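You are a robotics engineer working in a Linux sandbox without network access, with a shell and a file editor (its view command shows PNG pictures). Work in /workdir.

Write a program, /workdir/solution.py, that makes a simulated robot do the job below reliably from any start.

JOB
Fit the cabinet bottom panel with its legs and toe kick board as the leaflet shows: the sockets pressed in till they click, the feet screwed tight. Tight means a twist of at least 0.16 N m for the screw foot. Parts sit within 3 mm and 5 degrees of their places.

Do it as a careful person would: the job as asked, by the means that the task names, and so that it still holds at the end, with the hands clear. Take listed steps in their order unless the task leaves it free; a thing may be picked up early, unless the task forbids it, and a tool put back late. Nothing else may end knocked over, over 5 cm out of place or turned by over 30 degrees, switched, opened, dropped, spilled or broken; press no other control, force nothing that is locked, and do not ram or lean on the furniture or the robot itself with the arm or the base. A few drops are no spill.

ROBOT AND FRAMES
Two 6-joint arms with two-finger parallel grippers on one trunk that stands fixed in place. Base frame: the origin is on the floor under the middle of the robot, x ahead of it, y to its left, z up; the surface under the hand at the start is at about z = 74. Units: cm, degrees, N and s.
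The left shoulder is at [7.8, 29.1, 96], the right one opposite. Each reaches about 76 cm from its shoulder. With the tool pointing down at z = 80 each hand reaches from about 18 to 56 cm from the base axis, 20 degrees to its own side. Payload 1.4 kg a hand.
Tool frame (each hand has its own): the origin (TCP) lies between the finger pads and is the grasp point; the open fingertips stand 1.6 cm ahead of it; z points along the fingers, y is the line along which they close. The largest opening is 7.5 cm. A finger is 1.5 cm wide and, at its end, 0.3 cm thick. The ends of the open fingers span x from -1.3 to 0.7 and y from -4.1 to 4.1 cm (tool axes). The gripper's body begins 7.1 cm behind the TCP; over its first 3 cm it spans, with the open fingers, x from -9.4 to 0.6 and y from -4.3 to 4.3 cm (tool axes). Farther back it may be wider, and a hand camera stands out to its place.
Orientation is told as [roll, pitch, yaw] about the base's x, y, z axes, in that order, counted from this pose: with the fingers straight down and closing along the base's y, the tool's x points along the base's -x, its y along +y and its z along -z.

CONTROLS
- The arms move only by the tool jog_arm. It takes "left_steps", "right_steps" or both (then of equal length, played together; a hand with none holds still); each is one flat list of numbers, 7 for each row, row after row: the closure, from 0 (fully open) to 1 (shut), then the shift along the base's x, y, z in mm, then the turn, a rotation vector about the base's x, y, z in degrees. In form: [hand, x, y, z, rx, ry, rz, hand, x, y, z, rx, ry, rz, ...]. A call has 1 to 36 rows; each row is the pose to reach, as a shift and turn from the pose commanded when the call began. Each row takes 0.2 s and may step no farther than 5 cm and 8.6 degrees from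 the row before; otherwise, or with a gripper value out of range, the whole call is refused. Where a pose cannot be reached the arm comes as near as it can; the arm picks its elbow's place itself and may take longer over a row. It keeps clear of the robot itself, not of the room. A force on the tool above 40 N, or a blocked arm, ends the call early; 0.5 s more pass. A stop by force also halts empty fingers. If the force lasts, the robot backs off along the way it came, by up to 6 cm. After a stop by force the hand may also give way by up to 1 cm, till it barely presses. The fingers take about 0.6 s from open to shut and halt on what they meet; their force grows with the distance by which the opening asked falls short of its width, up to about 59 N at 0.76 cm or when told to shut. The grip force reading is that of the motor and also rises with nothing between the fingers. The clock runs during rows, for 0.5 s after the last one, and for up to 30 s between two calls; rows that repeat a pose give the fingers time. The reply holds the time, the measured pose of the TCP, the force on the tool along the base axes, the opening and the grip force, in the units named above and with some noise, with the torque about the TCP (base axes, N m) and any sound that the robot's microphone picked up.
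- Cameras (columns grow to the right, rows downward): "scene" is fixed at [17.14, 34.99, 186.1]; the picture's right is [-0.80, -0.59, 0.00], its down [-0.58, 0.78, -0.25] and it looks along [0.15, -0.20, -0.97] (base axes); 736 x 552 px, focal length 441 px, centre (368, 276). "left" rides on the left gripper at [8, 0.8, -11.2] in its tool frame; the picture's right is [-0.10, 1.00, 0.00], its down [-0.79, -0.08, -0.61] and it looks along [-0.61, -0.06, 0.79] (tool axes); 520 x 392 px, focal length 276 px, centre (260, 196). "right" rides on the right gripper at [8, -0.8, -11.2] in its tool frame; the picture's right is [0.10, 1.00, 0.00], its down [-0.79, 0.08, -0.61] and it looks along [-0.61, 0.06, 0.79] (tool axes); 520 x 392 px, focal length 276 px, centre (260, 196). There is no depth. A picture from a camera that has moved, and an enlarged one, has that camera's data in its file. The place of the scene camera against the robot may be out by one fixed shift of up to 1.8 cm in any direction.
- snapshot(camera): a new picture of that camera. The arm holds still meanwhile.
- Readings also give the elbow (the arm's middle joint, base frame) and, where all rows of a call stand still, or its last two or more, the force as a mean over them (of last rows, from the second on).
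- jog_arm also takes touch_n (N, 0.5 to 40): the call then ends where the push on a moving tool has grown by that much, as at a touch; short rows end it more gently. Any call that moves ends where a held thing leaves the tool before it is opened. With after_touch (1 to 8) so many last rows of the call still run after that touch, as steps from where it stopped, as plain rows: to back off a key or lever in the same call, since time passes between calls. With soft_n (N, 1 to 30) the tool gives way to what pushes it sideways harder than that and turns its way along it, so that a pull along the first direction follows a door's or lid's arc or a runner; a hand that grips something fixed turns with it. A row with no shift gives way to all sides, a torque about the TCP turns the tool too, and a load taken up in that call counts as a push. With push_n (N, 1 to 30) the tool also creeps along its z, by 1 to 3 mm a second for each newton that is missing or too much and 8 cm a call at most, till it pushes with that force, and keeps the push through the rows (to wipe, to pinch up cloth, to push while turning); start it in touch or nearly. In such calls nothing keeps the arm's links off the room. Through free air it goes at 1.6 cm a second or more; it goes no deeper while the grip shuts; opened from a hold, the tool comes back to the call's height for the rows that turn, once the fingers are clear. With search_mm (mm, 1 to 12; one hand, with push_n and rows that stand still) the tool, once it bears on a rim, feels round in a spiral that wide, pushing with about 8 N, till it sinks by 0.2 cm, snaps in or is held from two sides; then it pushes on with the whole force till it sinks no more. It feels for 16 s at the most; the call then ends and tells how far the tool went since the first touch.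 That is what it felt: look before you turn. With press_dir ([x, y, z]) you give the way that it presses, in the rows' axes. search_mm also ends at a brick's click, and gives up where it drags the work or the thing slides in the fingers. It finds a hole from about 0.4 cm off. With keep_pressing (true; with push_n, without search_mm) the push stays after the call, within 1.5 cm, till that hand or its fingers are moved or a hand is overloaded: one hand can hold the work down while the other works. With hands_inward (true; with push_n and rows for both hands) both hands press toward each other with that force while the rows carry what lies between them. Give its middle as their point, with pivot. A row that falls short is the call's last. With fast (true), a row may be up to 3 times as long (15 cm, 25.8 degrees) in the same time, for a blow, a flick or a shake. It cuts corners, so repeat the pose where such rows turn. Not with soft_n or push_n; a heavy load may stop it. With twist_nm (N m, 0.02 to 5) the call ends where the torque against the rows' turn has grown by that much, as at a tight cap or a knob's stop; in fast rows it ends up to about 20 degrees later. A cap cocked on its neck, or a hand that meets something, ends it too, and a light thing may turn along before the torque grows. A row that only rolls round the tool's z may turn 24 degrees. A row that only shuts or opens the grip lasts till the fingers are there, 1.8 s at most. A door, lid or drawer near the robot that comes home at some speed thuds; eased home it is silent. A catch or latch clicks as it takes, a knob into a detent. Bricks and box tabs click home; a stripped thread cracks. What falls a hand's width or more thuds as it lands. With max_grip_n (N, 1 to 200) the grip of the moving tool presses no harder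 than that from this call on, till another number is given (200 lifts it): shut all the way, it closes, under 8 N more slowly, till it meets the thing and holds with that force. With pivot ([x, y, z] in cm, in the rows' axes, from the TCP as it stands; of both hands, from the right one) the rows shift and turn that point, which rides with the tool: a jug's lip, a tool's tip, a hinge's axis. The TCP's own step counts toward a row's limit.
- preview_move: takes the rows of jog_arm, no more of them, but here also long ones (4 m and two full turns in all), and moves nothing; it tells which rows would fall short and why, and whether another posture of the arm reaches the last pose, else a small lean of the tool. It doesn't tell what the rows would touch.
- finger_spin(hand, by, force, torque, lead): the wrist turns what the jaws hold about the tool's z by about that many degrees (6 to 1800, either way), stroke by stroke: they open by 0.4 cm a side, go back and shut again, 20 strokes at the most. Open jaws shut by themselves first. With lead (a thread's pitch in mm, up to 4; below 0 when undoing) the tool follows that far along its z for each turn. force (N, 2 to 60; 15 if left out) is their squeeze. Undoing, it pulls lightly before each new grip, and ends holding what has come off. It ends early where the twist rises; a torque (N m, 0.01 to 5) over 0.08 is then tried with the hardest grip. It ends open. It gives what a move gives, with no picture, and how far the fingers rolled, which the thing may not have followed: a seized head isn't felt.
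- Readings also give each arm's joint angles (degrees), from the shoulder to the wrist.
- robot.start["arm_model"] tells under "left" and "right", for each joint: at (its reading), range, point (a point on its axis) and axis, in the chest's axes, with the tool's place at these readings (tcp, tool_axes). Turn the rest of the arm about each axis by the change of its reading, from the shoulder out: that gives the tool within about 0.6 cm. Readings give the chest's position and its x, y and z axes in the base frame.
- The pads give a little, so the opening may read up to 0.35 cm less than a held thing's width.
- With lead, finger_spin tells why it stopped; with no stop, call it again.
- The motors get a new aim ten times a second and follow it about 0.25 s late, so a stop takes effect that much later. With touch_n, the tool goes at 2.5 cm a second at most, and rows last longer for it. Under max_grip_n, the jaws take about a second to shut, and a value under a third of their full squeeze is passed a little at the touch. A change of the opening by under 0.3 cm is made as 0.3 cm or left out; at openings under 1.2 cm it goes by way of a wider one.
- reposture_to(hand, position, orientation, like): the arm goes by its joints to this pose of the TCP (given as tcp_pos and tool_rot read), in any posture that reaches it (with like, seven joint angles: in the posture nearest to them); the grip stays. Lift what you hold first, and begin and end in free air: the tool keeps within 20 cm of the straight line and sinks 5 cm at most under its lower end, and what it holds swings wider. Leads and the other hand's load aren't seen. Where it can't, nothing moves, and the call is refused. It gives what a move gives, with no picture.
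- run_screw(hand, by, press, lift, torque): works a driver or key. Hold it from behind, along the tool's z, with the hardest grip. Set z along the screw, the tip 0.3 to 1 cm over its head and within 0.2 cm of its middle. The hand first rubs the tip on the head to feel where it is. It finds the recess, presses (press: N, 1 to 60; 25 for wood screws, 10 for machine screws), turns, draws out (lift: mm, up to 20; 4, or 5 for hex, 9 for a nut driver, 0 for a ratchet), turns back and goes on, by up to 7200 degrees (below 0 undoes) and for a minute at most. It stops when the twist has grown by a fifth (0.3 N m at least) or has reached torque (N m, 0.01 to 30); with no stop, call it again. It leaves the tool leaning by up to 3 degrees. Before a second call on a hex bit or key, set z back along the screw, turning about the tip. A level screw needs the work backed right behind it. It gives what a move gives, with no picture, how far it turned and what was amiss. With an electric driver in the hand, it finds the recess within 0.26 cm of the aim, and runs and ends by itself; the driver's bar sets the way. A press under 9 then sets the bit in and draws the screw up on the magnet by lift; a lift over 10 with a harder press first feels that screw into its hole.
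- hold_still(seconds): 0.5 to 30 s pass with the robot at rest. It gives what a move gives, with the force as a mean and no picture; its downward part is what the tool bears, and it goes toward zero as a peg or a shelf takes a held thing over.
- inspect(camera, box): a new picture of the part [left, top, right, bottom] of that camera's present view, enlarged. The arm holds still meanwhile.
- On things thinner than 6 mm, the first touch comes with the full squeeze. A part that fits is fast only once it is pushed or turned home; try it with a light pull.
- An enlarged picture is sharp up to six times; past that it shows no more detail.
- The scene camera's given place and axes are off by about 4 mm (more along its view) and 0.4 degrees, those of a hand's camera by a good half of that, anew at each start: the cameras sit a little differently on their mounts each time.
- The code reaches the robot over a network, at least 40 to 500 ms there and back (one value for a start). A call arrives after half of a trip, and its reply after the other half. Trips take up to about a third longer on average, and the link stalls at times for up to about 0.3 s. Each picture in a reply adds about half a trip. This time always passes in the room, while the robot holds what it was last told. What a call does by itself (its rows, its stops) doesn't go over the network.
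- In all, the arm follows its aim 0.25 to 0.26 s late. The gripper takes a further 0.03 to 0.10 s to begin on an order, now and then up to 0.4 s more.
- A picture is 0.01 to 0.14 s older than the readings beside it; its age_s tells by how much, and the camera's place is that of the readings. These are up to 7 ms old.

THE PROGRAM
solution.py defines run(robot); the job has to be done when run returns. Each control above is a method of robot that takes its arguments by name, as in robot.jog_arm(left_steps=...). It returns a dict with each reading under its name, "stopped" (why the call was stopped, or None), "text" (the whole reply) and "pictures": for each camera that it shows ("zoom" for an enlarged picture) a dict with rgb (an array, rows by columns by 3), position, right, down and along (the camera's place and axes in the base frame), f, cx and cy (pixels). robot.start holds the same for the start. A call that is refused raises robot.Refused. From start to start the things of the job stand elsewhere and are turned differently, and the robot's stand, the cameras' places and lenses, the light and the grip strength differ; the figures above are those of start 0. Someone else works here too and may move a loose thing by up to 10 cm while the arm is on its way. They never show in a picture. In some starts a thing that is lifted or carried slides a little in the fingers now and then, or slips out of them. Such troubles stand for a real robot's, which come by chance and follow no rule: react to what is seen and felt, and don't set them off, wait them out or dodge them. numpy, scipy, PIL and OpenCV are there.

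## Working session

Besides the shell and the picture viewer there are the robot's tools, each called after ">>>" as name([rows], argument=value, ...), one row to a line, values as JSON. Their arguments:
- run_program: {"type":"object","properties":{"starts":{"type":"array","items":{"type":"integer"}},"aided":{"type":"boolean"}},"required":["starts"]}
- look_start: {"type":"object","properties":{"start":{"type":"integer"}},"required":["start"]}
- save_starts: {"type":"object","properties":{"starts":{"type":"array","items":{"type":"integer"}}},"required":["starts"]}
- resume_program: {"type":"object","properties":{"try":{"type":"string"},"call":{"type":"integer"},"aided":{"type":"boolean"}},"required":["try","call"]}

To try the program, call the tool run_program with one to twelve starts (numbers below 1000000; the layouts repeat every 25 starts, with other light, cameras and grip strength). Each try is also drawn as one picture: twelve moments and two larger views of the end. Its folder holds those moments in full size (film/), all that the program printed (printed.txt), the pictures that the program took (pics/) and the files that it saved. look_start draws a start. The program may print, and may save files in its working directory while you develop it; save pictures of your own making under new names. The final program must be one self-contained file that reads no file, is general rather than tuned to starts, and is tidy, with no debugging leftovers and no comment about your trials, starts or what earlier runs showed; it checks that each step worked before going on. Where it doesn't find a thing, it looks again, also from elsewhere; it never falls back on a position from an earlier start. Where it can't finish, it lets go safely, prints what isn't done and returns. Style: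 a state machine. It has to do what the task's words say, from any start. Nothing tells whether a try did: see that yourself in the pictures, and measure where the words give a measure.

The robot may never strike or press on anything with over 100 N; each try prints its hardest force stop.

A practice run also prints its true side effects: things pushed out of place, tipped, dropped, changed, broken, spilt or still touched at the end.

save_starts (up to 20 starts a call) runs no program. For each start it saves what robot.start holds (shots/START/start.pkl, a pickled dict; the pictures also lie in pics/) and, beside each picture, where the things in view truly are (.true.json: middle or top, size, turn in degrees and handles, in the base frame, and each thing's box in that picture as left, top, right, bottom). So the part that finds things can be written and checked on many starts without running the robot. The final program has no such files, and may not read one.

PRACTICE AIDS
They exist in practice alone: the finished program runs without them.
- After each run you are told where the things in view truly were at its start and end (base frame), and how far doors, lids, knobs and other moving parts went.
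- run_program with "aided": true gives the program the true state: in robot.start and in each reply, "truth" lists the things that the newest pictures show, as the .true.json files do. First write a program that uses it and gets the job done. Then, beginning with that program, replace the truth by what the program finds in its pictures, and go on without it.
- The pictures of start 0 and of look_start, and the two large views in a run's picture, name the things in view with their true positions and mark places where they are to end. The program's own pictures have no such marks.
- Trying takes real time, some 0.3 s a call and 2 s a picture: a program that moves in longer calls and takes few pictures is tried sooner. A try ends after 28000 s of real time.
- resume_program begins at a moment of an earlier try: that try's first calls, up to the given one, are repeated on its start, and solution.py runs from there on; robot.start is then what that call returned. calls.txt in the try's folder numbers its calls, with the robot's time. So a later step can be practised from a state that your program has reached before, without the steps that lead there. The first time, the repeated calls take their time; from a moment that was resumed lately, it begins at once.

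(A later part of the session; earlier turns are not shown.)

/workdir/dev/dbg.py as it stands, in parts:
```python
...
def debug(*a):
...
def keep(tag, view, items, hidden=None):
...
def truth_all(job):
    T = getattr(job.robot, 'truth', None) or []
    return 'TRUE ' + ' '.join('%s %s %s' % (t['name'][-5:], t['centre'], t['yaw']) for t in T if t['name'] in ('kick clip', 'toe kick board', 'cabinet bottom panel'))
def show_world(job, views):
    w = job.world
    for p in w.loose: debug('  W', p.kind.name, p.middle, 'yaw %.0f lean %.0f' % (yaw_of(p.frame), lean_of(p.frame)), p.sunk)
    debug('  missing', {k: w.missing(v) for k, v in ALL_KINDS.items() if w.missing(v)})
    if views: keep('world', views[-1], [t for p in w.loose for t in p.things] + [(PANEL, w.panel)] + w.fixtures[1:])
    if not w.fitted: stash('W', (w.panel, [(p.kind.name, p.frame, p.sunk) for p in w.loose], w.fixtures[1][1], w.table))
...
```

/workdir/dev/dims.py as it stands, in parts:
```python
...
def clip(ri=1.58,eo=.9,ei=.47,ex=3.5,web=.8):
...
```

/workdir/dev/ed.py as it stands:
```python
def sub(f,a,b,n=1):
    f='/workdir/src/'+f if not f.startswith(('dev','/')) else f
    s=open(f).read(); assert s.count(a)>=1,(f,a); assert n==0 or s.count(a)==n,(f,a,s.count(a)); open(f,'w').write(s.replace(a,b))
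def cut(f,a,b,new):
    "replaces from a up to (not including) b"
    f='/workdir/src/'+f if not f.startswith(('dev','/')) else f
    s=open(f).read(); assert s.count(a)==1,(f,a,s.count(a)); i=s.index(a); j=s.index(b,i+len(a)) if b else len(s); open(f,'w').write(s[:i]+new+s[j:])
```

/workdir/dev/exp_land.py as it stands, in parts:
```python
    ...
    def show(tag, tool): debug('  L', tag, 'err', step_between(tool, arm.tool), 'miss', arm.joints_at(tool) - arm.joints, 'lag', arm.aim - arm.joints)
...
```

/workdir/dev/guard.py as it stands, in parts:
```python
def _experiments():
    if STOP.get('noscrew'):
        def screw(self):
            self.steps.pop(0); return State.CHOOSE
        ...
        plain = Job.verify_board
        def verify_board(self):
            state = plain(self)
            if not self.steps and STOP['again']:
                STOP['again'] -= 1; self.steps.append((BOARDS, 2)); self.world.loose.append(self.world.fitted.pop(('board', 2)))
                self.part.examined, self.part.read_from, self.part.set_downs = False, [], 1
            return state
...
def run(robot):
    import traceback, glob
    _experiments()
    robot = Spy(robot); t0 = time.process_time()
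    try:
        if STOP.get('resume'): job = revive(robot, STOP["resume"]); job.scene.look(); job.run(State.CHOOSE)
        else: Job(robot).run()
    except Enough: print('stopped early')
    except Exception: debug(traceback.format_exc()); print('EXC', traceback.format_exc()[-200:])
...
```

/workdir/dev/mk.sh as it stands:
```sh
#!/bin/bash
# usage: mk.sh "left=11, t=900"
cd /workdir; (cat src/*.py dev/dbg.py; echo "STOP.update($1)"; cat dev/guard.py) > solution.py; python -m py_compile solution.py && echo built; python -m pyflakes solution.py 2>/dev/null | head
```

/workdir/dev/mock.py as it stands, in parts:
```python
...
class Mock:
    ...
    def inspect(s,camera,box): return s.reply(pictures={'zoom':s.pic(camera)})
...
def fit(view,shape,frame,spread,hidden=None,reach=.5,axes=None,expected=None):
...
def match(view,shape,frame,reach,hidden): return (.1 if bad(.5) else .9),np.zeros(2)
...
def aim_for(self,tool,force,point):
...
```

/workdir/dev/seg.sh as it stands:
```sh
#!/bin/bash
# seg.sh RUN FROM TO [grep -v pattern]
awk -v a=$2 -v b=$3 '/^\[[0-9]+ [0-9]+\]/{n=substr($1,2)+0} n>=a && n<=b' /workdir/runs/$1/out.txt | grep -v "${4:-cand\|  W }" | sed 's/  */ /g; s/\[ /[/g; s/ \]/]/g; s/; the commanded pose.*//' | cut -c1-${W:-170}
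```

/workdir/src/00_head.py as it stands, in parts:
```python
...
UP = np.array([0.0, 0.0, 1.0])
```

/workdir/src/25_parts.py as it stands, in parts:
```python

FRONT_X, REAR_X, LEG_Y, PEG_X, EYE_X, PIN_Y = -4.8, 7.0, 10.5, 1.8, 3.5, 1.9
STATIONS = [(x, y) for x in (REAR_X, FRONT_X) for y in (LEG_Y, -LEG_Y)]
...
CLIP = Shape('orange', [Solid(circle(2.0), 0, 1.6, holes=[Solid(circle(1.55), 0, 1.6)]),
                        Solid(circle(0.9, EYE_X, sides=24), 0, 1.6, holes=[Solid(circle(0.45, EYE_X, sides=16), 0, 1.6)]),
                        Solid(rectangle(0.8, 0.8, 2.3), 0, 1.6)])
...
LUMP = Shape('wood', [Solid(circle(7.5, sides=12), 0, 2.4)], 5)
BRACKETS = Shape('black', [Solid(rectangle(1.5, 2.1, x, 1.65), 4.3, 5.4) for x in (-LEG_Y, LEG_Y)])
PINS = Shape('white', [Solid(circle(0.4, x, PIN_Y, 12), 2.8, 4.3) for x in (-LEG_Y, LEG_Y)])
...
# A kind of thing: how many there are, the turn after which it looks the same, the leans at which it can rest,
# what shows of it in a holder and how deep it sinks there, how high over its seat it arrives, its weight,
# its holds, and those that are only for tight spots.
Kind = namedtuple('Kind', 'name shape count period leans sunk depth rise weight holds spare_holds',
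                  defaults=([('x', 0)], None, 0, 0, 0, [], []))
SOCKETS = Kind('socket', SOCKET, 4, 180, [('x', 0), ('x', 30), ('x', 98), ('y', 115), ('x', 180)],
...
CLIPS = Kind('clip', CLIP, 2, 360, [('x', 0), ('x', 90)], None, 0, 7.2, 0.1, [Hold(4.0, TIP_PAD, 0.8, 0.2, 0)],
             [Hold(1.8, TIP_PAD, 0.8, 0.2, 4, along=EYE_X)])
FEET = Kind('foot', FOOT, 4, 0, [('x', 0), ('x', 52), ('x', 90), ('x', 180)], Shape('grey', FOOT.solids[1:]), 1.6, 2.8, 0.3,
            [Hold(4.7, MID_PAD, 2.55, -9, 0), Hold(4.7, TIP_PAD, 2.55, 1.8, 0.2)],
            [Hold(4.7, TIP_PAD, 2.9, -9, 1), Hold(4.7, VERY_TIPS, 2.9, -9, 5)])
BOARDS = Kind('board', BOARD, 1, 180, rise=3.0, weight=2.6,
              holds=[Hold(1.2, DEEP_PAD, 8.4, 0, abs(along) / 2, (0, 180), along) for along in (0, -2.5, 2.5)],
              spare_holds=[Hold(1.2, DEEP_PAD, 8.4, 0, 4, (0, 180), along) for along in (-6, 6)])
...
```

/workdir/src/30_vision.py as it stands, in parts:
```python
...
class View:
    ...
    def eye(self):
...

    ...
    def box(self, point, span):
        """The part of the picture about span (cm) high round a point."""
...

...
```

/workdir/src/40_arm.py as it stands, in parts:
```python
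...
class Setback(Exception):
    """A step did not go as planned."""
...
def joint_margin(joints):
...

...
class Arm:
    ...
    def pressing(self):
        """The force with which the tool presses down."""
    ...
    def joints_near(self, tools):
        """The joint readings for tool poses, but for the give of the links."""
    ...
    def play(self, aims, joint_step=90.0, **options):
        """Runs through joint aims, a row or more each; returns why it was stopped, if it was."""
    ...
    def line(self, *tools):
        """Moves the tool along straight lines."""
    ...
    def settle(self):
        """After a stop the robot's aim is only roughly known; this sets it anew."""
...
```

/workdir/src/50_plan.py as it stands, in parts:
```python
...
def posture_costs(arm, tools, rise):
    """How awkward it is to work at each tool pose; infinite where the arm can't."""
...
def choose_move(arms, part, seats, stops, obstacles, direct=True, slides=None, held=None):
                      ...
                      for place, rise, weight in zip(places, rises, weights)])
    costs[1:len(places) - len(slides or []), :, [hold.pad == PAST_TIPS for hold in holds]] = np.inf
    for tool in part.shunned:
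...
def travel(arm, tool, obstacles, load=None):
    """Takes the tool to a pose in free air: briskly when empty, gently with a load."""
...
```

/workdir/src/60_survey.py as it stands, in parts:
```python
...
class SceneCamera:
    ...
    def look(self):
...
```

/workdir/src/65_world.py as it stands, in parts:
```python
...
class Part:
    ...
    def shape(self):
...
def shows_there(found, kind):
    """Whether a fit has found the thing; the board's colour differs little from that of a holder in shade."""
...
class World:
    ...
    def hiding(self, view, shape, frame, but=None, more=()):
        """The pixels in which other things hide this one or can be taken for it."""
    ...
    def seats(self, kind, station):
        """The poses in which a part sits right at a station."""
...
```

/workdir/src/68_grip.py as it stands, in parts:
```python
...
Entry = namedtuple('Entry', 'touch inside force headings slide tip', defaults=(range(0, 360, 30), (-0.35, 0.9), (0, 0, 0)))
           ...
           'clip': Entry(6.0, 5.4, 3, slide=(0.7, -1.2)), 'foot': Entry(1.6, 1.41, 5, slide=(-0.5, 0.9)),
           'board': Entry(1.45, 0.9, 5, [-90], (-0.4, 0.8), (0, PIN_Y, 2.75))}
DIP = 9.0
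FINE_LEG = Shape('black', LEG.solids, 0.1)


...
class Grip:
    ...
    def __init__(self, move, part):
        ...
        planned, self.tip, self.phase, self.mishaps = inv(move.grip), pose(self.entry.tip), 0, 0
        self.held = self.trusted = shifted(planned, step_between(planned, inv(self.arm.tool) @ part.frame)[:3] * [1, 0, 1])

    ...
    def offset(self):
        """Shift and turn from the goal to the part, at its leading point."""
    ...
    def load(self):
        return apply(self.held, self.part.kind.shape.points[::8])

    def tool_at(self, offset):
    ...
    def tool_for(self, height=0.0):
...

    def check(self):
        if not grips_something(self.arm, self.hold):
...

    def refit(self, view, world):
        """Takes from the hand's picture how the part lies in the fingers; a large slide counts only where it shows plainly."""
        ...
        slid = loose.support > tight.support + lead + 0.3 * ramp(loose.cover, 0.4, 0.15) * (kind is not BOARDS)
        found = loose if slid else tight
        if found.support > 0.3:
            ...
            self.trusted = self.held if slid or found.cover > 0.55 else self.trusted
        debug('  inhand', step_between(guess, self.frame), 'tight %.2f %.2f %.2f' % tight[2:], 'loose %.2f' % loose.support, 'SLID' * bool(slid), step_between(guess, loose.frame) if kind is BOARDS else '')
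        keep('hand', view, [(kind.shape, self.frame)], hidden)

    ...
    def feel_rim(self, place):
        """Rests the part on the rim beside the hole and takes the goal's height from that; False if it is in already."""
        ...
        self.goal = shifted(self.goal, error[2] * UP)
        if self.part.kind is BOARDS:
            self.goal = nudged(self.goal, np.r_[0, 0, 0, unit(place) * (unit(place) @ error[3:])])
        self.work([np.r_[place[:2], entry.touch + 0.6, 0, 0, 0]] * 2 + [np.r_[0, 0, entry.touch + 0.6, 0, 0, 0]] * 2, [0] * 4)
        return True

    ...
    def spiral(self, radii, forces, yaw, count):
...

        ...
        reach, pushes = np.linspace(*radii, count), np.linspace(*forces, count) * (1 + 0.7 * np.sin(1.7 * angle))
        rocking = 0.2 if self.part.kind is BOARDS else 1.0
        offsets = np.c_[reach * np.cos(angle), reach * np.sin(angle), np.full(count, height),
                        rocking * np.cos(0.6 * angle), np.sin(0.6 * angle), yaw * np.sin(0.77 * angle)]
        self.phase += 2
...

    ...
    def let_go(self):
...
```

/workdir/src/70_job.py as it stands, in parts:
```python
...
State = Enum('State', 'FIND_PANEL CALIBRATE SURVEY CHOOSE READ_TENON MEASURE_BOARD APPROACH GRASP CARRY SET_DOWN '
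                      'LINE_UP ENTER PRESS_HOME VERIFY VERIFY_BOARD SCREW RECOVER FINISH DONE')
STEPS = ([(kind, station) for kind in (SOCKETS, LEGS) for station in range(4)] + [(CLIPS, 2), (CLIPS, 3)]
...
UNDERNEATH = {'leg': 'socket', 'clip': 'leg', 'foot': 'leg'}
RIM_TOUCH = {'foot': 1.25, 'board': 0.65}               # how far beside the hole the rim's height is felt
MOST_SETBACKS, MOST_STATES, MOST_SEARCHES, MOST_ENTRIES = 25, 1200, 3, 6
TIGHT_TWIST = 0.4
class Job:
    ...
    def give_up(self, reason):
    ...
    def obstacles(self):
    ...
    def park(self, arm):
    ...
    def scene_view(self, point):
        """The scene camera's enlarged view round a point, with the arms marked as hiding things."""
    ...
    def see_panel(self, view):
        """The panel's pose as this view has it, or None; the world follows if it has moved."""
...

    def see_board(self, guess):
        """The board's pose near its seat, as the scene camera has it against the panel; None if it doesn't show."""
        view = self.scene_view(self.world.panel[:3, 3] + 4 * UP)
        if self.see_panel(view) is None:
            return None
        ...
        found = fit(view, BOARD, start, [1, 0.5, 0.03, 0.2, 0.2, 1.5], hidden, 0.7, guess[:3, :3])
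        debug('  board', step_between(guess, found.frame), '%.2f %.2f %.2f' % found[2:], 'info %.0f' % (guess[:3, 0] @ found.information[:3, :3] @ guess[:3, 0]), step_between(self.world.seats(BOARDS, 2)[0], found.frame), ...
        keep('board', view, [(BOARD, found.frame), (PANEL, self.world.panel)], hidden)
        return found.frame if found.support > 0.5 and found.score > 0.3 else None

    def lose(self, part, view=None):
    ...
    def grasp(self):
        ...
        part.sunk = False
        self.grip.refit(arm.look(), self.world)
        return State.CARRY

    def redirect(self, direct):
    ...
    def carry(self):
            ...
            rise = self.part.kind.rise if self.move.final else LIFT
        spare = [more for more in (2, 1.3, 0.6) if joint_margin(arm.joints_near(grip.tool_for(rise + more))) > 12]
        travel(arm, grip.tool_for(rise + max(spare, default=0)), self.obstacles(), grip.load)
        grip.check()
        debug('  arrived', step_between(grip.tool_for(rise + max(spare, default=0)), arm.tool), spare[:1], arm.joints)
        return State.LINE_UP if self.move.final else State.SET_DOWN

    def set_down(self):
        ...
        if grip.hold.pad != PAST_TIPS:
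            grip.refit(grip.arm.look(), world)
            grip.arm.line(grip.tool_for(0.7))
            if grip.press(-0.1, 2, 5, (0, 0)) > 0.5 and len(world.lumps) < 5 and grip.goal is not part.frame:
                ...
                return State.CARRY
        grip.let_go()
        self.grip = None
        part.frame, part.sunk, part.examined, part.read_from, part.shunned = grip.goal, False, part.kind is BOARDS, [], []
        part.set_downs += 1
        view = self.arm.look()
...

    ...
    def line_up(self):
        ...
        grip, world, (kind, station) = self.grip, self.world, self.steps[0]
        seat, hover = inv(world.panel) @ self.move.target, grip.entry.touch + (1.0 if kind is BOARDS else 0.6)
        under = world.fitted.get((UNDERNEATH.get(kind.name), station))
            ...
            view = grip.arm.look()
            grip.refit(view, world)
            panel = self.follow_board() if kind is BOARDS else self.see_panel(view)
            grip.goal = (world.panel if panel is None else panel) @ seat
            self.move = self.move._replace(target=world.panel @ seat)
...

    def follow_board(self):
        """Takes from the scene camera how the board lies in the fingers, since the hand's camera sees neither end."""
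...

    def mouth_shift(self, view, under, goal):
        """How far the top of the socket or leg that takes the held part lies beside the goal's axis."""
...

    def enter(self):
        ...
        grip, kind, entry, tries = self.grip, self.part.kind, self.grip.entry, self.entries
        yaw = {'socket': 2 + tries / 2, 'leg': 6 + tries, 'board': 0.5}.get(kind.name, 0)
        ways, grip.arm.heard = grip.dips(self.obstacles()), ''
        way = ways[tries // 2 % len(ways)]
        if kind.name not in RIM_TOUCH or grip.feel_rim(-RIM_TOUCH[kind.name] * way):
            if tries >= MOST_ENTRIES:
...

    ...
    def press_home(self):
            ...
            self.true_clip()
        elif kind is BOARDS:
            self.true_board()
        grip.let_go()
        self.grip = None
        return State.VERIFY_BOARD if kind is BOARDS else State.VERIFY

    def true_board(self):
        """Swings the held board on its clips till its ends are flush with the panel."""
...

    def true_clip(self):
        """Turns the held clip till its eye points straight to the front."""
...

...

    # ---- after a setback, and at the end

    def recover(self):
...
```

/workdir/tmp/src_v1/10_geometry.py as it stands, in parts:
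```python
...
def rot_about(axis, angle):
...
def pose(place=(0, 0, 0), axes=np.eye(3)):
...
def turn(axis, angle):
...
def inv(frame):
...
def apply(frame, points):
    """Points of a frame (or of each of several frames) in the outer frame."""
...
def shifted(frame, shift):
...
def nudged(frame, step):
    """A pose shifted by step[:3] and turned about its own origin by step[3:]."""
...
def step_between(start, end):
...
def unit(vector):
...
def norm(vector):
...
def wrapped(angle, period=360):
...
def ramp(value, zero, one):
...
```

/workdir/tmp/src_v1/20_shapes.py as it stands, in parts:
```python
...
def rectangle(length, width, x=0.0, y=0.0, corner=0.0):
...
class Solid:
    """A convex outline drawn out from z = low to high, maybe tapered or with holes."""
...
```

```bash
cd /workdir && cat > tmp/e1.py <<'EOF'
exec(open('dev/ed.py').read())
sub('25_parts.py', "PIN_Y = -4.8, 7.0, 10.5, 1.8, 3.5, 1.9", "PIN_Y = -4.8, 7.0, 10.5, 1.8, 3.5, 2.1")
sub('25_parts.py', "Solid(rectangle(1.5, 2.1, x, 1.65), 4.3, 5.4)", "Solid(rectangle(1.5, 2.2, x, 1.7), 4.3, 5.4)")
sub('25_parts.py', """how high over its seat it arrives, its weight,
# its holds, and those that are only for tight spots.""", """how high over its seat it arrives, its weight,
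# its holds, those that are only for tight spots, and how far to each side of its seat it is worked.""")
sub('25_parts.py', """weight holds spare_holds',
                  defaults=([('x', 0)], None, 0, 0, 0, [], []))""", """weight holds spare_holds sweep',
                  defaults=([('x', 0)], None, 0, 0, 0, [], [], 0))""")
sub('25_parts.py', "rise=3.0, weight=2.6,", "rise=3.0, weight=2.6, sweep=4.0,")

# grip
sub('68_grip.py', "'board': Entry(1.45, 0.9, 5, [-90], (-0.4, 0.8), (0, PIN_Y, 2.75))}", "'board': Entry(1.4, 1.1, 1.5, tip=(0, PIN_Y, 2.75))}")
sub('68_grip.py', "DIP = 9.0\n", "DIP = 9.0\nPIN_GAP = 1.28                                          # from a pin to the middle of the eye that it touches\n")
sub('68_grip.py', """        return apply(self.held, self.part.kind.shape.points[::8])
""", """        return apply(self.held, np.concatenate([shape.points[::8] for shape, _ in self.part.things]))

    @property
    def place(self):
        \"\"\"The shift from the goal to the part, in the goal's axes.\"\"\"
        return self.offset[:3] @ self.goal[:3, :3]
""")
sub('68_grip.py', """    def check(self):""", """    def tool_by(self, place):
        return self.tool_at(np.r_[self.goal[:3, :3] @ place, 0, 0, 0])

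    def move_by(self, *places):
        \"\"\"Takes the part through free air to these places, given in the goal's axes, with a halt at each.\"\"\"
        for place in places:
            self.arm.line(self.tool_by(place))
            debug('  by', np.array(place), self.place - place, self.offset[3:])
        self.check()

    def push(self, places, forces, point=None):
        \"\"\"Takes the part through places while it is pushed with forces at a point of it, all in the goal's axes.\"\"\"
        point, tools = self.entry.tip if point is None else point, map(self.tool_by, places)
        self.arm.play([self.arm.aim_for(tool, self.goal[:3, :3] @ force, apply(tool @ self.held, point))
                       for tool, force in zip(tools, forces)])
        debug('  push', np.array(places[-1]), np.array(forces[-1]), '->', self.place, self.offset[3:], 'F %.1f' % self.arm.pressing())
        self.check()

    def stand_level(self):
        \"\"\"Presses the board's lower edge on the panel and takes from that how high and how level it lies in the fingers.\"\"\"
        for _ in range(4):
            place = self.place * [1, 1, 0]
            self.push([place] * 6, np.outer([0, 1, 2, 3, 4, 4], -UP), np.zeros(3))
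            error = step_between(np.eye(4), inv(self.goal) @ self.frame) * [0, 0, 1, 0, 1, 0]
            self.held = self.trusted = inv(self.arm.tool) @ self.goal @ nudged(inv(self.goal) @ self.frame, -error)
            debug('  level', error)
            if abs(error[2]) < 0.4 and abs(error[4]) < 1.5:
                return
        raise Setback('the board does not stand on the panel')

    def check(self):""")
cut('68_grip.py', "        if kind is BOARDS:\n            axes, spreads", "        found = loose if slid else tight", """        tight, loose = (fit(view, kind.shape, guess, spread, hidden, reach, tool[:3, :3], tool @ self.trusted)
                        for spread, reach in (([0.2, 0.15, 0.2, 1, 1, 3], 0.5), ([1, 0.3, 1, 3, 15, 10], 1.3)))
        lead = 0.06 if loose.support > 0.8 or doubtful else 0.25
        slid = loose.support > tight.support + lead + 0.3 * ramp(loose.cover, 0.4, 0.15)
""")
sub('68_grip.py', "def refit(self, view, world):", "def refit(self, view, world, doubtful=False):")
sub('68_grip.py', ", 'SLID' * bool(slid), step_between(guess, loose.frame) if kind is BOARDS else '')", ", 'SLID' * bool(slid))")
sub('68_grip.py', """        if self.part.kind is BOARDS:
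            self.goal = nudged(self.goal, np.r_[0, 0, 0, unit(place) * (unit(place) @ error[3:])])
""", "")
sub('68_grip.py', """        rocking = 0.2 if self.part.kind is BOARDS else 1.0
""", "")
sub('68_grip.py', "rocking * np.cos(0.6 * angle)", "np.cos(0.6 * angle)")

# job
sub('70_job.py', "'LINE_UP ENTER PRESS_HOME VERIFY VERIFY_BOARD SCREW RECOVER FINISH DONE'", "'LINE_UP ENTER PRESS_HOME VERIFY SCREW COMB HANG TRUE_BOARD VERIFY_BOARD RECOVER FINISH DONE'")
sub('70_job.py', "RIM_TOUCH = {'foot': 1.25, 'board': 0.65}               # how far beside the hole the rim's height is felt\n", "")
sub('70_job.py', """        self.grip.refit(arm.look(), self.world)
        return State.CARRY
""", """        if part.kind is not BOARDS:
            self.grip.refit(arm.look(), self.world)
        return State.COMB if part.kind is BOARDS and move.final and norm(self.grip.place[:2]) < 3 else State.CARRY
""")
sub('70_job.py', """        spare = [more for more in (2, 1.3, 0.6) if joint_margin(arm.joints_near(grip.tool_for(rise + more))) > 12]
        travel(arm, grip.tool_for(rise + max(spare, default=0)), self.obstacles(), grip.load)
        grip.check()
        debug('  arrived', step_between(grip.tool_for(rise + max(spare, default=0)), arm.tool), spare[:1], arm.joints)
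        return State.LINE_UP if self.move.final else State.SET_DOWN
""", """        tools = [grip.tool_by([self.part.kind.sweep * self.move.final, 0, 0]) for _ in range(1)]
        tools = [shifted(tools[0], (rise + more) * UP) for more in (2, 1.3, 0.6, 0)]
        tool = next((tool for tool in tools if joint_margin(arm.joints_near(tool)) > 12), tools[-1])
        travel(arm, tool, self.obstacles(), grip.load)
        grip.check()
        debug('  arrived', step_between(tool, arm.tool), arm.joints)
        if not self.move.final:
            return State.SET_DOWN
        return State.COMB if self.part.kind is BOARDS else State.LINE_UP
""")
sub('70_job.py', """        tools = [grip.tool_by([self.part.kind.sweep * self.move.final, 0, 0]) for _ in range(1)]
        tools = [shifted(tools[0], (rise + more) * UP) for more in (2, 1.3, 0.6, 0)]
""", """        tools = [shifted(grip.tool_by([self.part.kind.sweep * self.move.final, 0, 0]), (rise + more) * UP) for more in (2, 1.3, 0.6, 0)]
""")
sub('70_job.py', """            grip.refit(grip.arm.look(), world)
            grip.arm.line(grip.tool_for(0.7))""", """            if part.kind is not BOARDS:
                grip.refit(grip.arm.look(), world)
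            grip.arm.line(grip.tool_for(0.7))""")
sub('70_job.py', "grip.entry.touch + (1.0 if kind is BOARDS else 0.6)", "grip.entry.touch + 0.6")
sub('70_job.py', """            grip.refit(view, world)
            panel = self.follow_board() if kind is BOARDS else self.see_panel(view)
""", """            grip.refit(view, world, doubtful=self.entries > 0)
            panel = self.see_panel(view)
""")
cut('70_job.py', "    def follow_board(self):", "    def mouth_shift", "")
sub('70_job.py', "{'socket': 2 + tries / 2, 'leg': 6 + tries, 'board': 0.5}", "{'socket': 2 + tries / 2, 'leg': 6 + tries}")
sub('70_job.py', "if kind.name not in RIM_TOUCH or grip.feel_rim(-RIM_TOUCH[kind.name] * way):", "if kind is not FEET or grip.feel_rim(-1.25 * way):")
sub('70_job.py', """        elif kind is BOARDS:
            self.true_board()
        grip.let_go()
        self.grip = None
        return State.VERIFY_BOARD if kind is BOARDS else State.VERIFY
""", """        grip.let_go()
        self.grip = None
        return State.VERIFY
""")
cut('70_job.py', "    def true_board(self):", "    def true_clip", "")
cut('70_job.py', "    def verify_board(self):", "    def screw", "")
sub('70_job.py', "    # ---- after a setback, and at the end\n", '''    # ---- hanging the board

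    def follow_board(self):
        """Takes from the scene camera how the board lies in the fingers, since the hand's camera sees neither end."""
        grip = self.grip
        frame = self.see_board(self.scene_view(self.world.panel[:3, 3] + 4 * UP), grip.frame)
        if frame is not None:
            grip.held = inv(self.arm.tool) @ frame
        grip.goal = self.world.seats(BOARDS, 2)[0]

    def comb(self):
        """Strokes both clips parallel with the board's pins, from one side and then from the other."""
        grip, sweep = self.grip, BOARDS.sweep
        self.arm.settle()
        grip.move_by([sweep, 0.2, 2.6])
        self.follow_board()
        grip.move_by([sweep, 0.4, 2.4], [sweep, 0.4, 0.6])
        grip.stand_level()
        self.follow_board()
        grip.move_by([sweep, 0.4, 0.6], [PIN_GAP - 0.2, 0, 0.6])
        eyes = grip.place[0] - PIN_GAP
        grip.move_by([2, 0, 0.6], [2, 0, 2.4], [-sweep, 0, 2.4], [-sweep, 0.4, 0.6], [eyes + 0.3 - PIN_GAP, 0, 0.6])
        debug('  combed', truth_now(self))
        return State.HANG

    def hang(self):
        """Sets the pins on the inner rims of the eyes and draws them outward till they drop in."""
        grip, entry = self.grip, self.grip.entry
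        eyes = grip.place[0] + PIN_GAP
        grip.move_by([eyes - 2, 0, 0.6], [eyes - 2, 0, 2.4], [eyes, 0.35, 2.4], [eyes, 0.35, entry.touch + 0.2])
        debug('  over', truth_now(self))
        inward, shares = np.r_[0.35, 0.35, np.linspace(0.35, -1.2, 10), -1.2], np.r_[0.2, 0.6, np.tile([1, 0.6], 5), 1]
        grip.push([[eyes, y, entry.touch] for y in inward], np.outer(shares, -entry.force * UP))
        if grip.place[2] < entry.inside and grip.place[1] > -0.7:
            for force in (1, 2, 2, 4):
                if grip.place[2] > 0.2:
                    grip.push(np.linspace(grip.place, [grip.place[0], 0, 0], 4), [-force * UP] * 4)
        debug('  HANG', self.entries, grip.place, truth_now(self))
        return State.TRUE_BOARD if grip.place[2] < 0.3 and grip.place[1] > -0.7 else self.lift_board()

    def lift_board(self):
        self.grip.move_by([*self.grip.place[:2], 2.6])
        self.entries += 1
        if self.entries > MOST_ENTRIES:
            raise Setback('the pins do not go into the eyes')
        return State.COMB

    def true_board(self):
        """Tries with a light push and pull whether the pins hold, and stands the board in the middle of its play."""
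        grip, ends = self.grip, []
        for sign in (1, -1):
            grip.push([[0, 0, 0.3]] * 5, np.outer([0, 1, 2, 2.5, 2.5], [0, sign, 0]))
            ends.append(np.r_[grip.place[1], grip.offset[5]])
        debug('  RATTLE', *ends, truth_now(self))
        if ends[0][0] - ends[1][0] > 1.4:
            return self.lift_board()
        grip.push([[0, 0, 0.3]] * 3, np.outer([2, 1, 0], [0, -1, 0]))
        self.follow_board()
        for _ in range(6):
            grip.move_by([0, 0, 0.4])
            grip.push([[0, 0, 0]] * 3, np.outer([0, 0.5, 0.5], -UP))
            if norm(grip.place[:2]) < 0.12:
                break
        debug('  TRUED', grip.place, grip.offset[3:], truth_now(self))
        grip.let_go()
        self.grip = None
        return State.VERIFY_BOARD

    def verify_board(self):
        """Looks, with the hands clear, whether the board stands on its seat and both eyes lie under its pins."""
        part, world = self.part, self.world
        for arm in self.arms:
            self.park(arm)
        part.frame, view = world.seats(BOARDS, 2)[0], self.scene_view(world.panel[:3, 3] + 4 * UP)
        frame = self.see_board(view, part.frame)
        if frame is None:
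            return self.lose(part)
        part.frame, part.examined = frame, True
        error = step_between(world.seats(BOARDS, 2)[0], frame)
        turns = [self.clip_turn(view, station) for station in (2, 3)]
        debug('  VERIFY', error, np.array(turns), truth_all(self))
        if norm(error[:2]) < 0.2 and abs(error[5]) < 1 and max(np.abs(turns)) < 12:
            world.loose.remove(part)
            world.fitted['board', 2] = part
            self.steps.pop(0)
            return State.CHOOSE
        self.setbacks += 1
        return State.CHOOSE if self.setbacks < MOST_SETBACKS else self.give_up('the board does not stay in its place')

    def clip_turn(self, view, station):
        """By how much the clip at a station is turned off the front."""
        seat, angles = self.world.seats(CLIPS, station)[0], np.arange(-60, 61, 3)
        hidden = self.world.hiding(view, CLIP, seat, self.world.fitted.get(('clip', station), self.part))
        scores = [match(view, CLIP, seat @ turn('z', angle), 0, hidden)[0] for angle in angles]
        keep('turn', view, [(CLIP, seat @ turn('z', angles[np.argmax(scores)]))], hidden)
        return angles[np.argmax(scores)]

    # ---- after a setback, and at the end
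''')
sub('70_job.py', '''    def see_board(self, guess):
        """The board's pose near its seat, as the scene camera has it against the panel; None if it doesn't show."""
        view = self.scene_view(self.world.panel[:3, 3] + 4 * UP)
''', '''    def see_board(self, view, guess):
        """The board's pose near its seat, as this view has it against the panel; None if it doesn't show."""
''')
sub('70_job.py', "return found.frame if found.support > 0.5 and found.score > 0.3 else None", "return found.frame if shows_there(found, BOARDS) and found.support > 0.5 else None")
sub('70_job.py', "'info %.0f' % (guess[:3, 0] @ found.information[:3, :3] @ guess[:3, 0]), ", "")
# planning
sub('50_plan.py', """    costs[1:len(places) - len(slides or []), :,""", """    for side in (-1, 1) if part.kind.sweep else ():
        costs[1] += [2 * posture_costs(arm, places[1] @ pose([side * part.kind.sweep, 0, 0]) @ grips, rises[1]) for arm in arms]
    costs[1:len(places) - len(slides or []), :,""")
sub('dev/dbg.py', "def show_world(", """def truth_now(job):
    if not job.robot.start.get('truth'): return ''
    job.robot.inspect(camera='scene', box=job.scene.wide.box(job.world.panel[:3, 3], 44)); return truth_all(job)
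def show_world(""")
sub('dev/dbg.py', """    return 'TRUE ' + ' '.join('%s %s %s' % (t['name'][-5:], t['centre'], t['yaw']) for t in T if t['name'] in ('kick clip', 'toe kick board', 'cabinet bottom panel'))""",
"""    P = [t for t in T if t['name'].startswith('cab')]
    if not P: return 'TRUE no panel'
    F = inv(pose(np.array(P[0]['centre']) + 0.9 * UP, rot_about('z', P[0]['yaw'] + 90)))
    out = []
    for name, tag in (('toe kick board', 'B'), ('kick clip', 'c'), ('screw foot', 'f')):
        for t in sorted((t for t in T if t['name'] == name), key=lambda t: t['centre'][1]):
            p = apply(F, t['centre'])
            if abs(p[0]) < 14 and abs(p[1]) < 14 and p[0] < 0: out.append('%s %.1f %.1f %.1f' % (tag, *p) + (' /%.0f' % wrapped(t['yaw'] - P[0]['yaw']) if tag != 'f' else '') + (' tilt %s' % t['tilt'] if t['tilt'] else ''))
    return 'TRUE ' + ' | '.join(out)""")
sub('dev/guard.py', "job.scene.look(); job.run", "job.scene.look(); job.run")
EOF
python tmp/e1.py && sh dev/mk.sh "t=1100, noscrew=1, again=4, views=('turn',), resume='/workdir/runs/025_start2/s0248_J.pkl'"; sed -n '/^def _experiments/,/^def run/p' dev/guard.py | head -5; python dev/mock.py runs/025_start2/s0248_J.pkl 1 0 | tail; grep -n "examined, self.part.read_from" dev/*.py
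```

```text
built
def _experiments():
    if STOP.get('noscrew'):
        def screw(self):
            self.steps.pop(0); return State.CHOOSE
        Job.screw = screw
Not done: board
Gave up: the pins do not go into the eyes
{'CHOOSE': 25, 'APPROACH': 25, 'GRASP': 25, 'CARRY': 49, 'COMB': 175, 'HANG': 175, 'RECOVER': 24, 'SET_DOWN': 24, 'FINISH': 1, 'DONE': 1} 25
dev/guard.py:13:                self.part.examined, self.part.read_from, self.part.set_downs = False, [], 1
```

```bash
cd /workdir && sed -i '13s/.*/                self.part.set_downs = 1/' dev/guard.py && sh dev/mk.sh "t=1000, noscrew=1, again=3, views=('turn',), resume='/workdir/runs/025_start2/s0248_J.pkl'"
```

```text
built
```

>>> resume_program(try="025_start2", call=248, aided=true)

```text
start 2: the program ran to its end; ended at 1006 s after 476 calls; force stops 0; side effects: lg kick is still touched; picture: runs/029_start2/film.png
truly, at the start (base frame, cm): plinth leg middle [66.1, 8.5, 77.8], turned -127.0 degrees; plinth leg middle [67.1, -2.1, 77.8], turned -43.0 degrees; plinth leg middle [68.2, -18.0, 77.8], turned 53.0 degrees; plinth leg middle [70.0, -25.9, 75.5], turned -95.0 degrees; kick clip middle [40.4, 53.8, 74.8], turned -107.0 degrees; kick clip middle [38.0, 40.4, 74.8], turned 179.0 degrees; toe kick board middle [55.5, -30.6, 79.4], turned 2.0 degrees; leg socket middle [52.3, 39.3, 76.6], turned -86.0 degrees; screw foot middle [33.1, -4.7, 75.6], turned -110.0 degrees; leg socket middle [52.8, 30.7, 76.6], turned -86.0 degrees; screw foot middle [37.0, -21.0, 75.8], turned -94.0 degrees; leg socket middle [36.7, 31.2, 75.8], turned 84.0 degrees; screw foot middle [33.4, -13.3, 75.7], turned -114.0 degrees; leg socket middle [59.3, 50.1, 75.8], turned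 -12.0 degrees; screw foot middle [44.8, -21.5, 75.8], turned -94.0 degrees; leg holder middle [48.9, -17.7, 74.9], turned -94.0 degrees
truly, at the end (base frame, cm): plinth leg middle [44.9, -0.5, 80.6], turned -90.0 degrees; plinth leg middle [45.0, 20.5, 80.6], turned -90.0 degrees; plinth leg middle [68.2, -18.0, 77.8], turned 53.0 degrees; plinth leg middle [70.0, -25.9, 75.5], turned -95.0 degrees; kick clip middle [43.8, -0.5, 79.2], turned -88.0 degrees; kick clip middle [43.8, 20.5, 79.2], turned -91.0 degrees; toe kick board middle [38.7, 10.0, 83.6], turned -90.0 degrees; leg socket middle [44.9, -0.5, 76.6], turned -90.0 degrees; screw foot middle [45.0, 20.5, 85.7], turned -108.0 degrees; leg socket middle [45.0, 20.5, 76.6], turned -90.0 degrees; screw foot middle [37.0, -21.0, 75.8], turned -94.0 degrees; leg socket middle [36.0, 30.9, 75.7], turned 86.0 degrees; screw foot middle [44.9, -0.5, 85.7], turned -143.0 degrees; leg socket middle [59.3, 50.1, 75.8], turned -12.0 degrees; screw foot middle [44.8, -21.5, 75.8], turned -94.0 degrees; cabinet bottom panel middle [49.7, 10.0, 74.9], turned -90.0 degrees
stopped early
```

```bash
cd /workdir; W=200 dev/seg.sh 029_start2 248 300 ' panel \[' | cut -c1-210
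```

```text
[249 432] == CHOOSE ('board', 2)
[249 432] move board [44.77 -11.98 80.6] lean 0 False left (1.2, (-1.0, -1.0), 8.4, 0) tilt 23 cost 3.1 True [39.85 10.51 75.8]
[249 432] == APPROACH ('board', 2)
[252 441] seen [-0.06 -0.23 0.01 -0.48 0.12 0.16] 0.67 0.70 0.31 TRUE [44.5, -11.6, 80.6] yaw -15.0 tilt 0
[252 441] == GRASP ('board', 2)
[254 444] grasp [0.09 0.04 0.26 -0.18 -0.35 -0.13] 1.17 [0.04 -0.01 0.18 -0.29 -0.11 -0.1]
[255 446] lifted [-0.07 0.09 -0.18 0.27 0.16 0.12] F -0.0
[255 446] == CARRY ('board', 2)
[256 450] arrived [0.13 0.09 0.19 0.22 -0.39 0.09] [31.02 21.05 101. 42.34 72.25 -58.65]
[256 450] == COMB ('board', 2)
[257 451] by [4. 0.2 2.6] [-0.02 0.16 0.27] [0.1 -0.67 0.11]
[258 451] board [-0.17 -0. -0. 0.12 -0.08 0.01] 0.93 0.23 0.44 [0.07 -3.89 2.85 0.22 -0.75 0.32] TRUE B -9.3 -3.9 7.7 /0 tilt 1 | c -6.0 -10.4 3.4 /-1 | c -6.0 10.5 3.4 /0 | f -4.8 -10.5 9.9 | f -4.8 
[259 454] by [4. 0.4 2.4] [-0.19 0.11 0.09] [0.31 -0.46 0.31]
[260 455] by [4. 0.4 0.6] [-0.06 0.16 0.18] [0.41 -0.46 0.]
[261 457] push [3.94 0.56 0.] [-0. -0. -4.] -> [3.98 0.52 -0.01] [-0.25 0.15 0.07] F 3.1
[261 457] level [0. 0. -0. -0. -0.26 0.]
[262 457] board [0.07 0.13 -0. 0.06 0.06 0.37] 0.81 0.25 0.45 [0.56 -3.87 -0. 0.06 0.22 0.42] TRUE B -8.7 -3.8 4.9 /0 | c -5.9 -10.4 3.4 /-1 | c -5.9 10.5 3.4 /0 | f -4.7 -10.5 9.9 | f -4.8 10.5 9.9
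[263 459] by [4. 0.4 0.6] [0.05 0.04 -0.06] [0.21 0.02 -0.07]
[264 460] by [1.08 0. 0.6] [-0.13 0.22 -0.08] [0.43 -0.29 0.25]
[265 461] by [2. 0. 0.6] [0.08 0.14 0.22] [0.09 -0.45 -0.16]
[266 462] by [2. 0. 2.4] [-0.1 0.21 -0.02] [0.31 -0.08 -0.02]
[267 464] by [-4. 0. 2.4] [-0.18 0.24 0.03] [0.25 -0.43 0.24]
[268 465] by [-4. 0.4 0.6] [-0.07 0.25 0.19] [0.12 -0.6 0.02]
[269 466] by [-1.31 0. 0.6] [-0.06 0.22 0.1] [0.45 -0.49 0.04]
[270 466] combed TRUE B -9.2 1.3 5.6 /0 tilt 1 | c -5.9 -10.4 3.4 /-1 | c -6.0 10.6 3.4 /-1 | f -4.7 -10.5 9.8 | f -4.8 10.5 9.9
[270 466] == HANG ('board', 2)
[271 468] by [-2.09 0. 0.6] [-0.09 0.09 -0.04] [0.37 -0.32 -0.02]
[272 469] by [-2.09 0. 2.4] [-0.15 0.09 -0.15] [0.49 0.06 -0.07]
[273 470] by [-0.09 0.35 2.4] [-0.02 0.2 0.13] [0.26 -0.37 -0.09]
[274 471] by [-0.09 0.35 1.6] [-0.04 0.19 0.1] [0.16 -0.45 -0.05]
[275 471] over TRUE B -9.0 0.0 6.5 /0 tilt 1 | c -5.9 -10.4 3.4 /-1 | c -5.9 10.5 3.4 /-2 | f -4.7 -10.5 9.9 | f -4.8 10.5 9.9
[276 475] push [-0.09 -1.2 1.4] [-0. -0. -1.5] -> [-0.31 -0.65 1.25] [0.41 -0.72 0.5] F -0.3
[277 475] HANG 0 [-0.31 -0.65 1.25] TRUE B -10.0 0.4 6.1 /1 tilt 1 | c -6.1 -10.3 3.5 /-5 tilt 6 | c -5.9 10.5 3.4 /-3 | f -5.2 -10.4 9.9 tilt 4 | f -4.8 10.5 9.9
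[278 476] by [-0.31 -0.65 2.6] [-0.1 0.19 0.07] [0.29 -0.39 0.1]
[278 476] == COMB ('board', 2)
[279 478] by [4. 0.2 2.6] [-0.03 0.13 0.11] [0.29 -0.56 0.05]
[280 478] board [0.03 0.03 -0. 0.06 0.02 0.] 0.93 0.23 0.43 [0.38 -3.93 2.69 0.35 -0.54 0.06] TRUE B -9.0 -4.0 7.5 /0 tilt 1 | c -5.9 -10.3 3.4 /-5 | c -5.9 10.5 3.4 /-3 | f -4.8 -10.4 9.9 | f -4.8 10
[281 479] by [4. 0.4 2.4] [-0.02 0.27 0.22] [0.02 -0.6 -0.08]
[282 481] by [4. 0.4 0.6] [0.06 0.12 0.24] [-0.09 -0.7 -0.14]
[283 482] push [4.06 0.52 0.] [-0. -0. -4.] -> [3.95 0.42 0.02] [0.23 0.13 0.07] F 3.6
[283 482] level [0. 0. 0.02 -0. 0.23 0.]
[284 482] board [-0.04 -0.08 -0. 0.06 -0.03 -0.07] 0.82 0.24 0.45 [0.36 -4.02 -0. 0.07 0.11 -0.01] TRUE B -8.9 -4.0 4.9 /0 | c -5.9 -10.3 3.4 /-5 | c -5.9 10.5 3.4 /-3 | f -4.8 -10.4 9.9 | f -4.8 10.5
[285 485] by [4. 0.4 0.6] [-0.03 0.08 0.15] [0.19 -0.37 0.01]
[286 486] by [1.08 0. 0.6] [-0.04 0.18 -0.01] [0.3 -0.21 -0.25]
[287 487] by [2. 0. 0.6] [0.15 0.19 0.18] [-0.01 -0.36 -0.37]
[288 488] by [2. 0. 2.4] [-0.05 0.03 0.04] [0.21 -0.1 -0.09]
[289 490] by [-4. 0. 2.4] [-0.18 0.09 -0.01] [0.36 -0.17 0.05]
[290 491] by [-4. 0.4 0.6] [-0.17 0.16 0.22] [0.23 -0.54 0.11]
[291 492] by [-1.22 0. 0.6] [-0.08 0.18 0.18] [0.25 -0.6 0.12]
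[292 492] combed TRUE B -9.2 1.4 5.6 /0 tilt 1 | c -5.9 -10.4 3.4 /-2 | c -5.9 10.5 3.4 /-3 | f -4.8 -10.4 9.8 | f -4.8 10.5 9.9
[292 492] == HANG ('board', 2)
[293 493] by [-2.03 0. 0.6] [-0.24 0.06 0.01] [0.59 -0.16 0.03]
[294 495] by [-2.03 0. 2.4] [-0.1 -0.02 -0.07] [0.42 0.04 0.16]
[295 496] by [-0.03 0.35 2.4] [0.06 0.22 0.2] [0.08 -0.37 0.05]
[296 497] by [-0.03 0.35 1.6] [-0.03 0.22 0.24] [0.08 -0.47 0.18]
[297 497] over TRUE B -8.8 0.0 6.7 /0 tilt 1 | c -5.9 -10.4 3.4 /-2 | c -5.9 10.5 3.4 /-3 | f -4.8 -10.4 9.8 | f -4.8 10.5 9.9
[298 500] push [-0.03 -1.2 1.4] [-0. -0. -1.5] -> [-0.29 -0.6 1.27] [0.42 -1.03 0.74] F -0.3
[299 500] HANG 1 [-0.29 -0.6 1.27] TRUE B -10.0 0.4 6.1 /1 tilt 1 | c -6.1 -10.3 3.4 /-5 tilt 4 | c -5.9 10.5 3.4 /-3 | f -5.2 -10.4 9.9 tilt 3 | f -4.8 10.5 9.9
[300 502] by [-0.29 -0.6 2.6] [-0.17 0.07 -0.04] [0.6 -0.16 -0.19]
[300 502] == COMB ('board', 2)
```

```bash
cd /workdir && grep 'HANG [0-9]\|RATTLE\|TRUED\|VERIFY \|over TRUE\|SETB' runs/029_start2/out.txt | sed 's/| f .*//' | cut -c1-170 | head -60
```

```text
[275 471]   over TRUE B -9.0 0.0 6.5 /0 tilt 1 | c -5.9 -10.4 3.4 /-1 | c -5.9 10.5 3.4 /-2 
[277 475]   HANG 0 [-0.31 -0.65  1.25] TRUE B -10.0 0.4 6.1 /1 tilt 1 | c -6.1 -10.3 3.5 /-5 tilt 6 | c -5.9 10.5 3.4 /-3 
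[297 497]   over TRUE B -8.8 0.0 6.7 /0 tilt 1 | c -5.9 -10.4 3.4 /-2 | c -5.9 10.5 3.4 /-3 
[299 500]   HANG 1 [-0.29 -0.6   1.27] TRUE B -10.0 0.4 6.1 /1 tilt 1 | c -6.1 -10.3 3.4 /-5 tilt 4 | c -5.9 10.5 3.4 /-3 
[319 522]   over TRUE B -9.0 0.1 6.6 /0 tilt 1 | c -6.0 -10.4 3.4 /-2 | c -5.9 10.5 3.4 /-3 
[321 525]   HANG 2 [-0.31 -0.55  1.26] TRUE B -9.9 0.3 6.1 /1 tilt 1 | c -6.1 -10.3 3.4 /-5 tilt 4 | c -5.9 10.5 3.4 /-4 
[341 547]   over TRUE B -8.9 0.0 6.6 /0 tilt 1 | c -6.0 -10.5 3.4 /-1 | c -6.0 10.5 3.4 /-2 
[343 550]   HANG 3 [-0.27 -0.53  1.3 ] TRUE B -9.9 0.3 6.1 /1 tilt 1 | c -6.1 -10.3 3.4 /-4 tilt 5 | c -6.0 10.5 3.4 /-4 
[363 573]   over TRUE B -8.9 0.0 6.6 /0 | c -6.0 -10.4 3.4 /-1 | c -5.9 10.5 3.4 /-2 
[365 576]   HANG 4 [-0.34 -0.93  1.31] TRUE B -10.3 0.4 6.1 /1 tilt 1 | c -6.0 -10.3 3.5 /-5 tilt 6 | c -5.9 10.5 3.4 /-4 
[385 598]   over TRUE B -8.9 0.2 6.6 /0 | c -5.9 -10.4 3.4 /-2 | c -5.9 10.5 3.4 /-4 
[387 602]   HANG 5 [-0.39 -0.68  1.33] TRUE B -10.0 0.4 6.1 /1 tilt 1 | c -6.1 -10.3 3.4 /-6 tilt 4 | c -5.9 10.6 3.4 /-6 
[407 624]   over TRUE B -8.9 -0.1 6.6 /0 | c -6.0 -10.5 3.4 /1 | c -6.0 10.4 3.4 /-1 
[409 628]   HANG 6 [-0.36 -1.62  0.87] TRUE B -11.0 0.2 5.7 /0 tilt 2 | c -5.9 -10.4 3.4 /0 | c -6.0 10.5 3.4 /0 
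[410 629] SETBACK the pins do not go into the eyes
[443 668]   over TRUE B -8.9 -0.2 6.8 /0 tilt 1 | c -5.9 -10.5 3.4 /1 | c -5.9 10.5 3.4 /-1 
[445 671]   HANG 0 [ 0.01 -1.57  1.01] TRUE B -11.0 0.0 5.9 /0 tilt 1 | c -5.9 -10.5 3.4 /1 | c -5.9 10.5 3.4 /-1 
[465 694]   over TRUE B -8.9 -0.3 6.7 /0 tilt 1 | c -5.9 -10.5 3.4 /1 | c -5.9 10.5 3.4 /0 
[467 697]   HANG 1 [ 0.06 -1.43  1.16] TRUE B -10.7 0.1 5.9 /0 tilt 1 | c -5.9 -10.5 3.4 /2 | c -5.9 10.5 3.4 /-1 
[487 720]   over TRUE B -9.0 -0.4 6.8 /0 tilt 1 | c -5.9 -10.5 3.4 /3 | c -5.9 10.4 3.4 /1 
[489 723]   HANG 2 [-0.01 -1.49  1.02] TRUE B -10.8 0.1 5.8 /0 tilt 1 | c -5.9 -10.5 3.4 /3 | c -5.9 10.5 3.4 /1 
[509 745]   over TRUE B -8.9 -0.3 6.7 /0 tilt 1 | c -5.9 -10.5 3.4 /4 | c -5.9 10.4 3.4 /2 
[511 749]   HANG 3 [ 0.09 -1.61  0.99] TRUE B -11.0 0.0 5.8 /0 tilt 1 | c -5.9 -10.5 3.4 /3 | c -5.9 10.4 3.4 /1 
[531 772]   over TRUE B -9.0 -0.4 6.7 /0 tilt 1 | c -5.9 -10.5 3.4 /4 | c -5.9 10.4 3.4 /2 
[533 775]   HANG 4 [ 0.13 -1.58  0.99] TRUE B -10.9 0.0 5.8 /0 tilt 1 | c -5.9 -10.5 3.4 /3 | c -5.9 10.4 3.4 /2 
[553 798]   over TRUE B -8.9 -0.2 6.6 /0 tilt 1 | c -5.9 -10.5 3.4 /3 | c -5.9 10.4 3.4 /1 
[555 801]   HANG 5 [-0.03 -1.67  1.03] TRUE B -11.0 0.1 5.8 /0 tilt 1 | c -5.9 -10.5 3.4 /2 | c -5.9 10.4 3.4 /0 
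[575 824]   over TRUE B -9.0 -0.4 6.9 /0 tilt 1 | c -5.9 -10.5 3.4 /2 | c -5.9 10.4 3.4 /1 
[577 827]   HANG 6 [ 0.02 -1.58  1.11] TRUE B -10.9 0.0 5.9 /0 tilt 1 | c -5.9 -10.5 3.4 /2 | c -5.9 10.4 3.4 /1 
[578 829] SETBACK the pins do not go into the eyes
[611 870]   over TRUE B -8.9 -0.2 6.8 /0 | c -5.9 -10.5 3.4 /1 | c -5.9 10.5 3.4 /0 
[613 874]   HANG 0 [ 0.05 -1.64  1.14] TRUE B -10.9 0.1 6.0 /0 tilt 1 | c -5.9 -10.5 3.4 /1 | c -5.9 10.5 3.4 /0 
[633 896]   over TRUE B -8.9 -0.1 6.8 /0 tilt 1 | c -5.9 -10.4 3.4 /0 | c -5.9 10.5 3.4 /-2 
[635 900]   HANG 1 [-0.05 -1.72  1.12] TRUE B -11.0 0.3 6.0 /0 tilt 1 | c -5.9 -10.4 3.4 /-1 | c -5.9 10.5 3.4 /-2 
[655 922]   over TRUE B -8.9 -0.3 6.7 /0 tilt 1 | c -5.9 -10.5 3.4 /3 | c -5.9 10.4 3.4 /2 
[657 926]   HANG 2 [ 0.08 -1.64  1.13] TRUE B -11.0 0.0 5.9 /0 tilt 1 | c -5.9 -10.5 3.4 /2 | c -5.9 10.4 3.4 /1 
[677 948]   over TRUE B -8.9 -0.3 6.9 /0 tilt 1 | c -5.9 -10.5 3.4 /3 | c -5.9 10.4 3.4 /2 
[679 952]   HANG 3 [ 0.01 -1.57  1.15] TRUE B -10.9 0.0 6.1 /0 tilt 1 | c -5.9 -10.5 3.4 /2 | c -5.9 10.4 3.4 /2 
[699 975]   over TRUE B -8.9 -0.3 6.9 /0 tilt 1 | c -5.9 -10.5 3.4 /3 | c -5.9 10.4 3.4 /2 
[701 979]   HANG 4 [ 0.   -1.66  1.13] TRUE B -11.0 0.1 6.1 /0 tilt 1 | c -5.9 -10.5 3.4 /2 | c -5.9 10.4 3.4 /2 
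[721 1001]   over TRUE B -9.0 -0.3 7.0 /0 tilt 1 | c -5.9 -10.5 3.4 /2 | c -5.9 10.5 3.4 /-1 
[723 1005]   HANG 5 [ 0.1  -1.61  1.11] TRUE B -11.0 0.0 6.0 /0 tilt 1 | c -5.9 -10.5 3.4 /2 | c -5.9 10.5 3.4 /-1 
```

```bash
cd /workdir && cat > tmp/e2.py <<'EOF'
exec(open('dev/ed.py').read())
sub('68_grip.py', """        return self.tool_at(np.r_[self.goal[:3, :3] @ place, 0, 0, 0])
""", """        \"\"\"The tool pose to ask for, so that the part comes to a place given in the goal's axes.\"\"\"
        return self.tool_at(np.r_[self.goal[:3, :3] @ place, 0, 0, 0] - self.sag)
""")
sub('68_grip.py', """        \"\"\"Takes the part through free air to these places, given in the goal's axes, with a halt at each.\"\"\"
        for place in places:
            self.arm.line(self.tool_by(place))
""", """        \"\"\"Takes the part through free air to these places, and learns at each by how much the arm misses it.\"\"\"
        for place in places:
            self.arm.line(self.tool_by(place))
            miss = self.offset - np.r_[self.goal[:3, :3] @ place, 0, 0, 0]
            self.sag = np.clip(self.sag + 0.4 * miss, -MOST_SAG, MOST_SAG)
""")
sub('68_grip.py', "DIP = 9.0\n", "DIP = 9.0\nMOST_SAG = np.repeat([0.4, 1.0], 3)\n")
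sub('68_grip.py', "        self.held = self.trusted = shifted(planned", "        self.sag = np.zeros(6)\n        self.held = self.trusted = shifted(planned")
cut('70_job.py', "        grip.move_by([eyes - 2, 0, 0.6], [eyes - 2, 0, 2.4]", "        debug('  HANG'", """        inward, low = 0.15 + 0.1 * (self.entries % 4), entry.touch - 0.6
        grip.move_by([eyes - 2, 0, 0.6], [eyes - 2, 0, 2.6], [eyes, inward, 2.6], [eyes, inward, 2.1], [eyes, inward, 1.7])
        debug('  over', truth_now(self))
        grip.push(np.linspace([eyes, inward, 1.7], [eyes, inward, low], 6), np.outer([0, 0, 0, 0, 0.3, 0.7], -entry.force * UP))
        if grip.place[2] > entry.inside:
            grip.push(np.linspace([eyes, inward, low], [eyes, -1.2, low], 12), np.outer(np.tile([1, 0.2], 6), -entry.force * UP))
        if grip.place[2] < entry.inside and grip.place[1] > -0.7:
            for force in (1, 2, 2, 4):
                if grip.place[2] > 0.2:
                    grip.push(np.linspace(grip.place, [grip.place[0], 0, -0.2], 4), [-force * UP] * 4)
""")
sub('68_grip.py', "'board': Entry(1.4, 1.1, 1.5,", "'board': Entry(1.4, 1.0, 1.5,")
sub('70_job.py', "        debug('  combed', truth_now(self))\n", "")
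EOF
python tmp/e2.py && sh dev/mk.sh "t=620, noscrew=1, again=3, views=('turn',), resume='/workdir/runs/025_start2/s0248_J.pkl'"
```

```text
built
```

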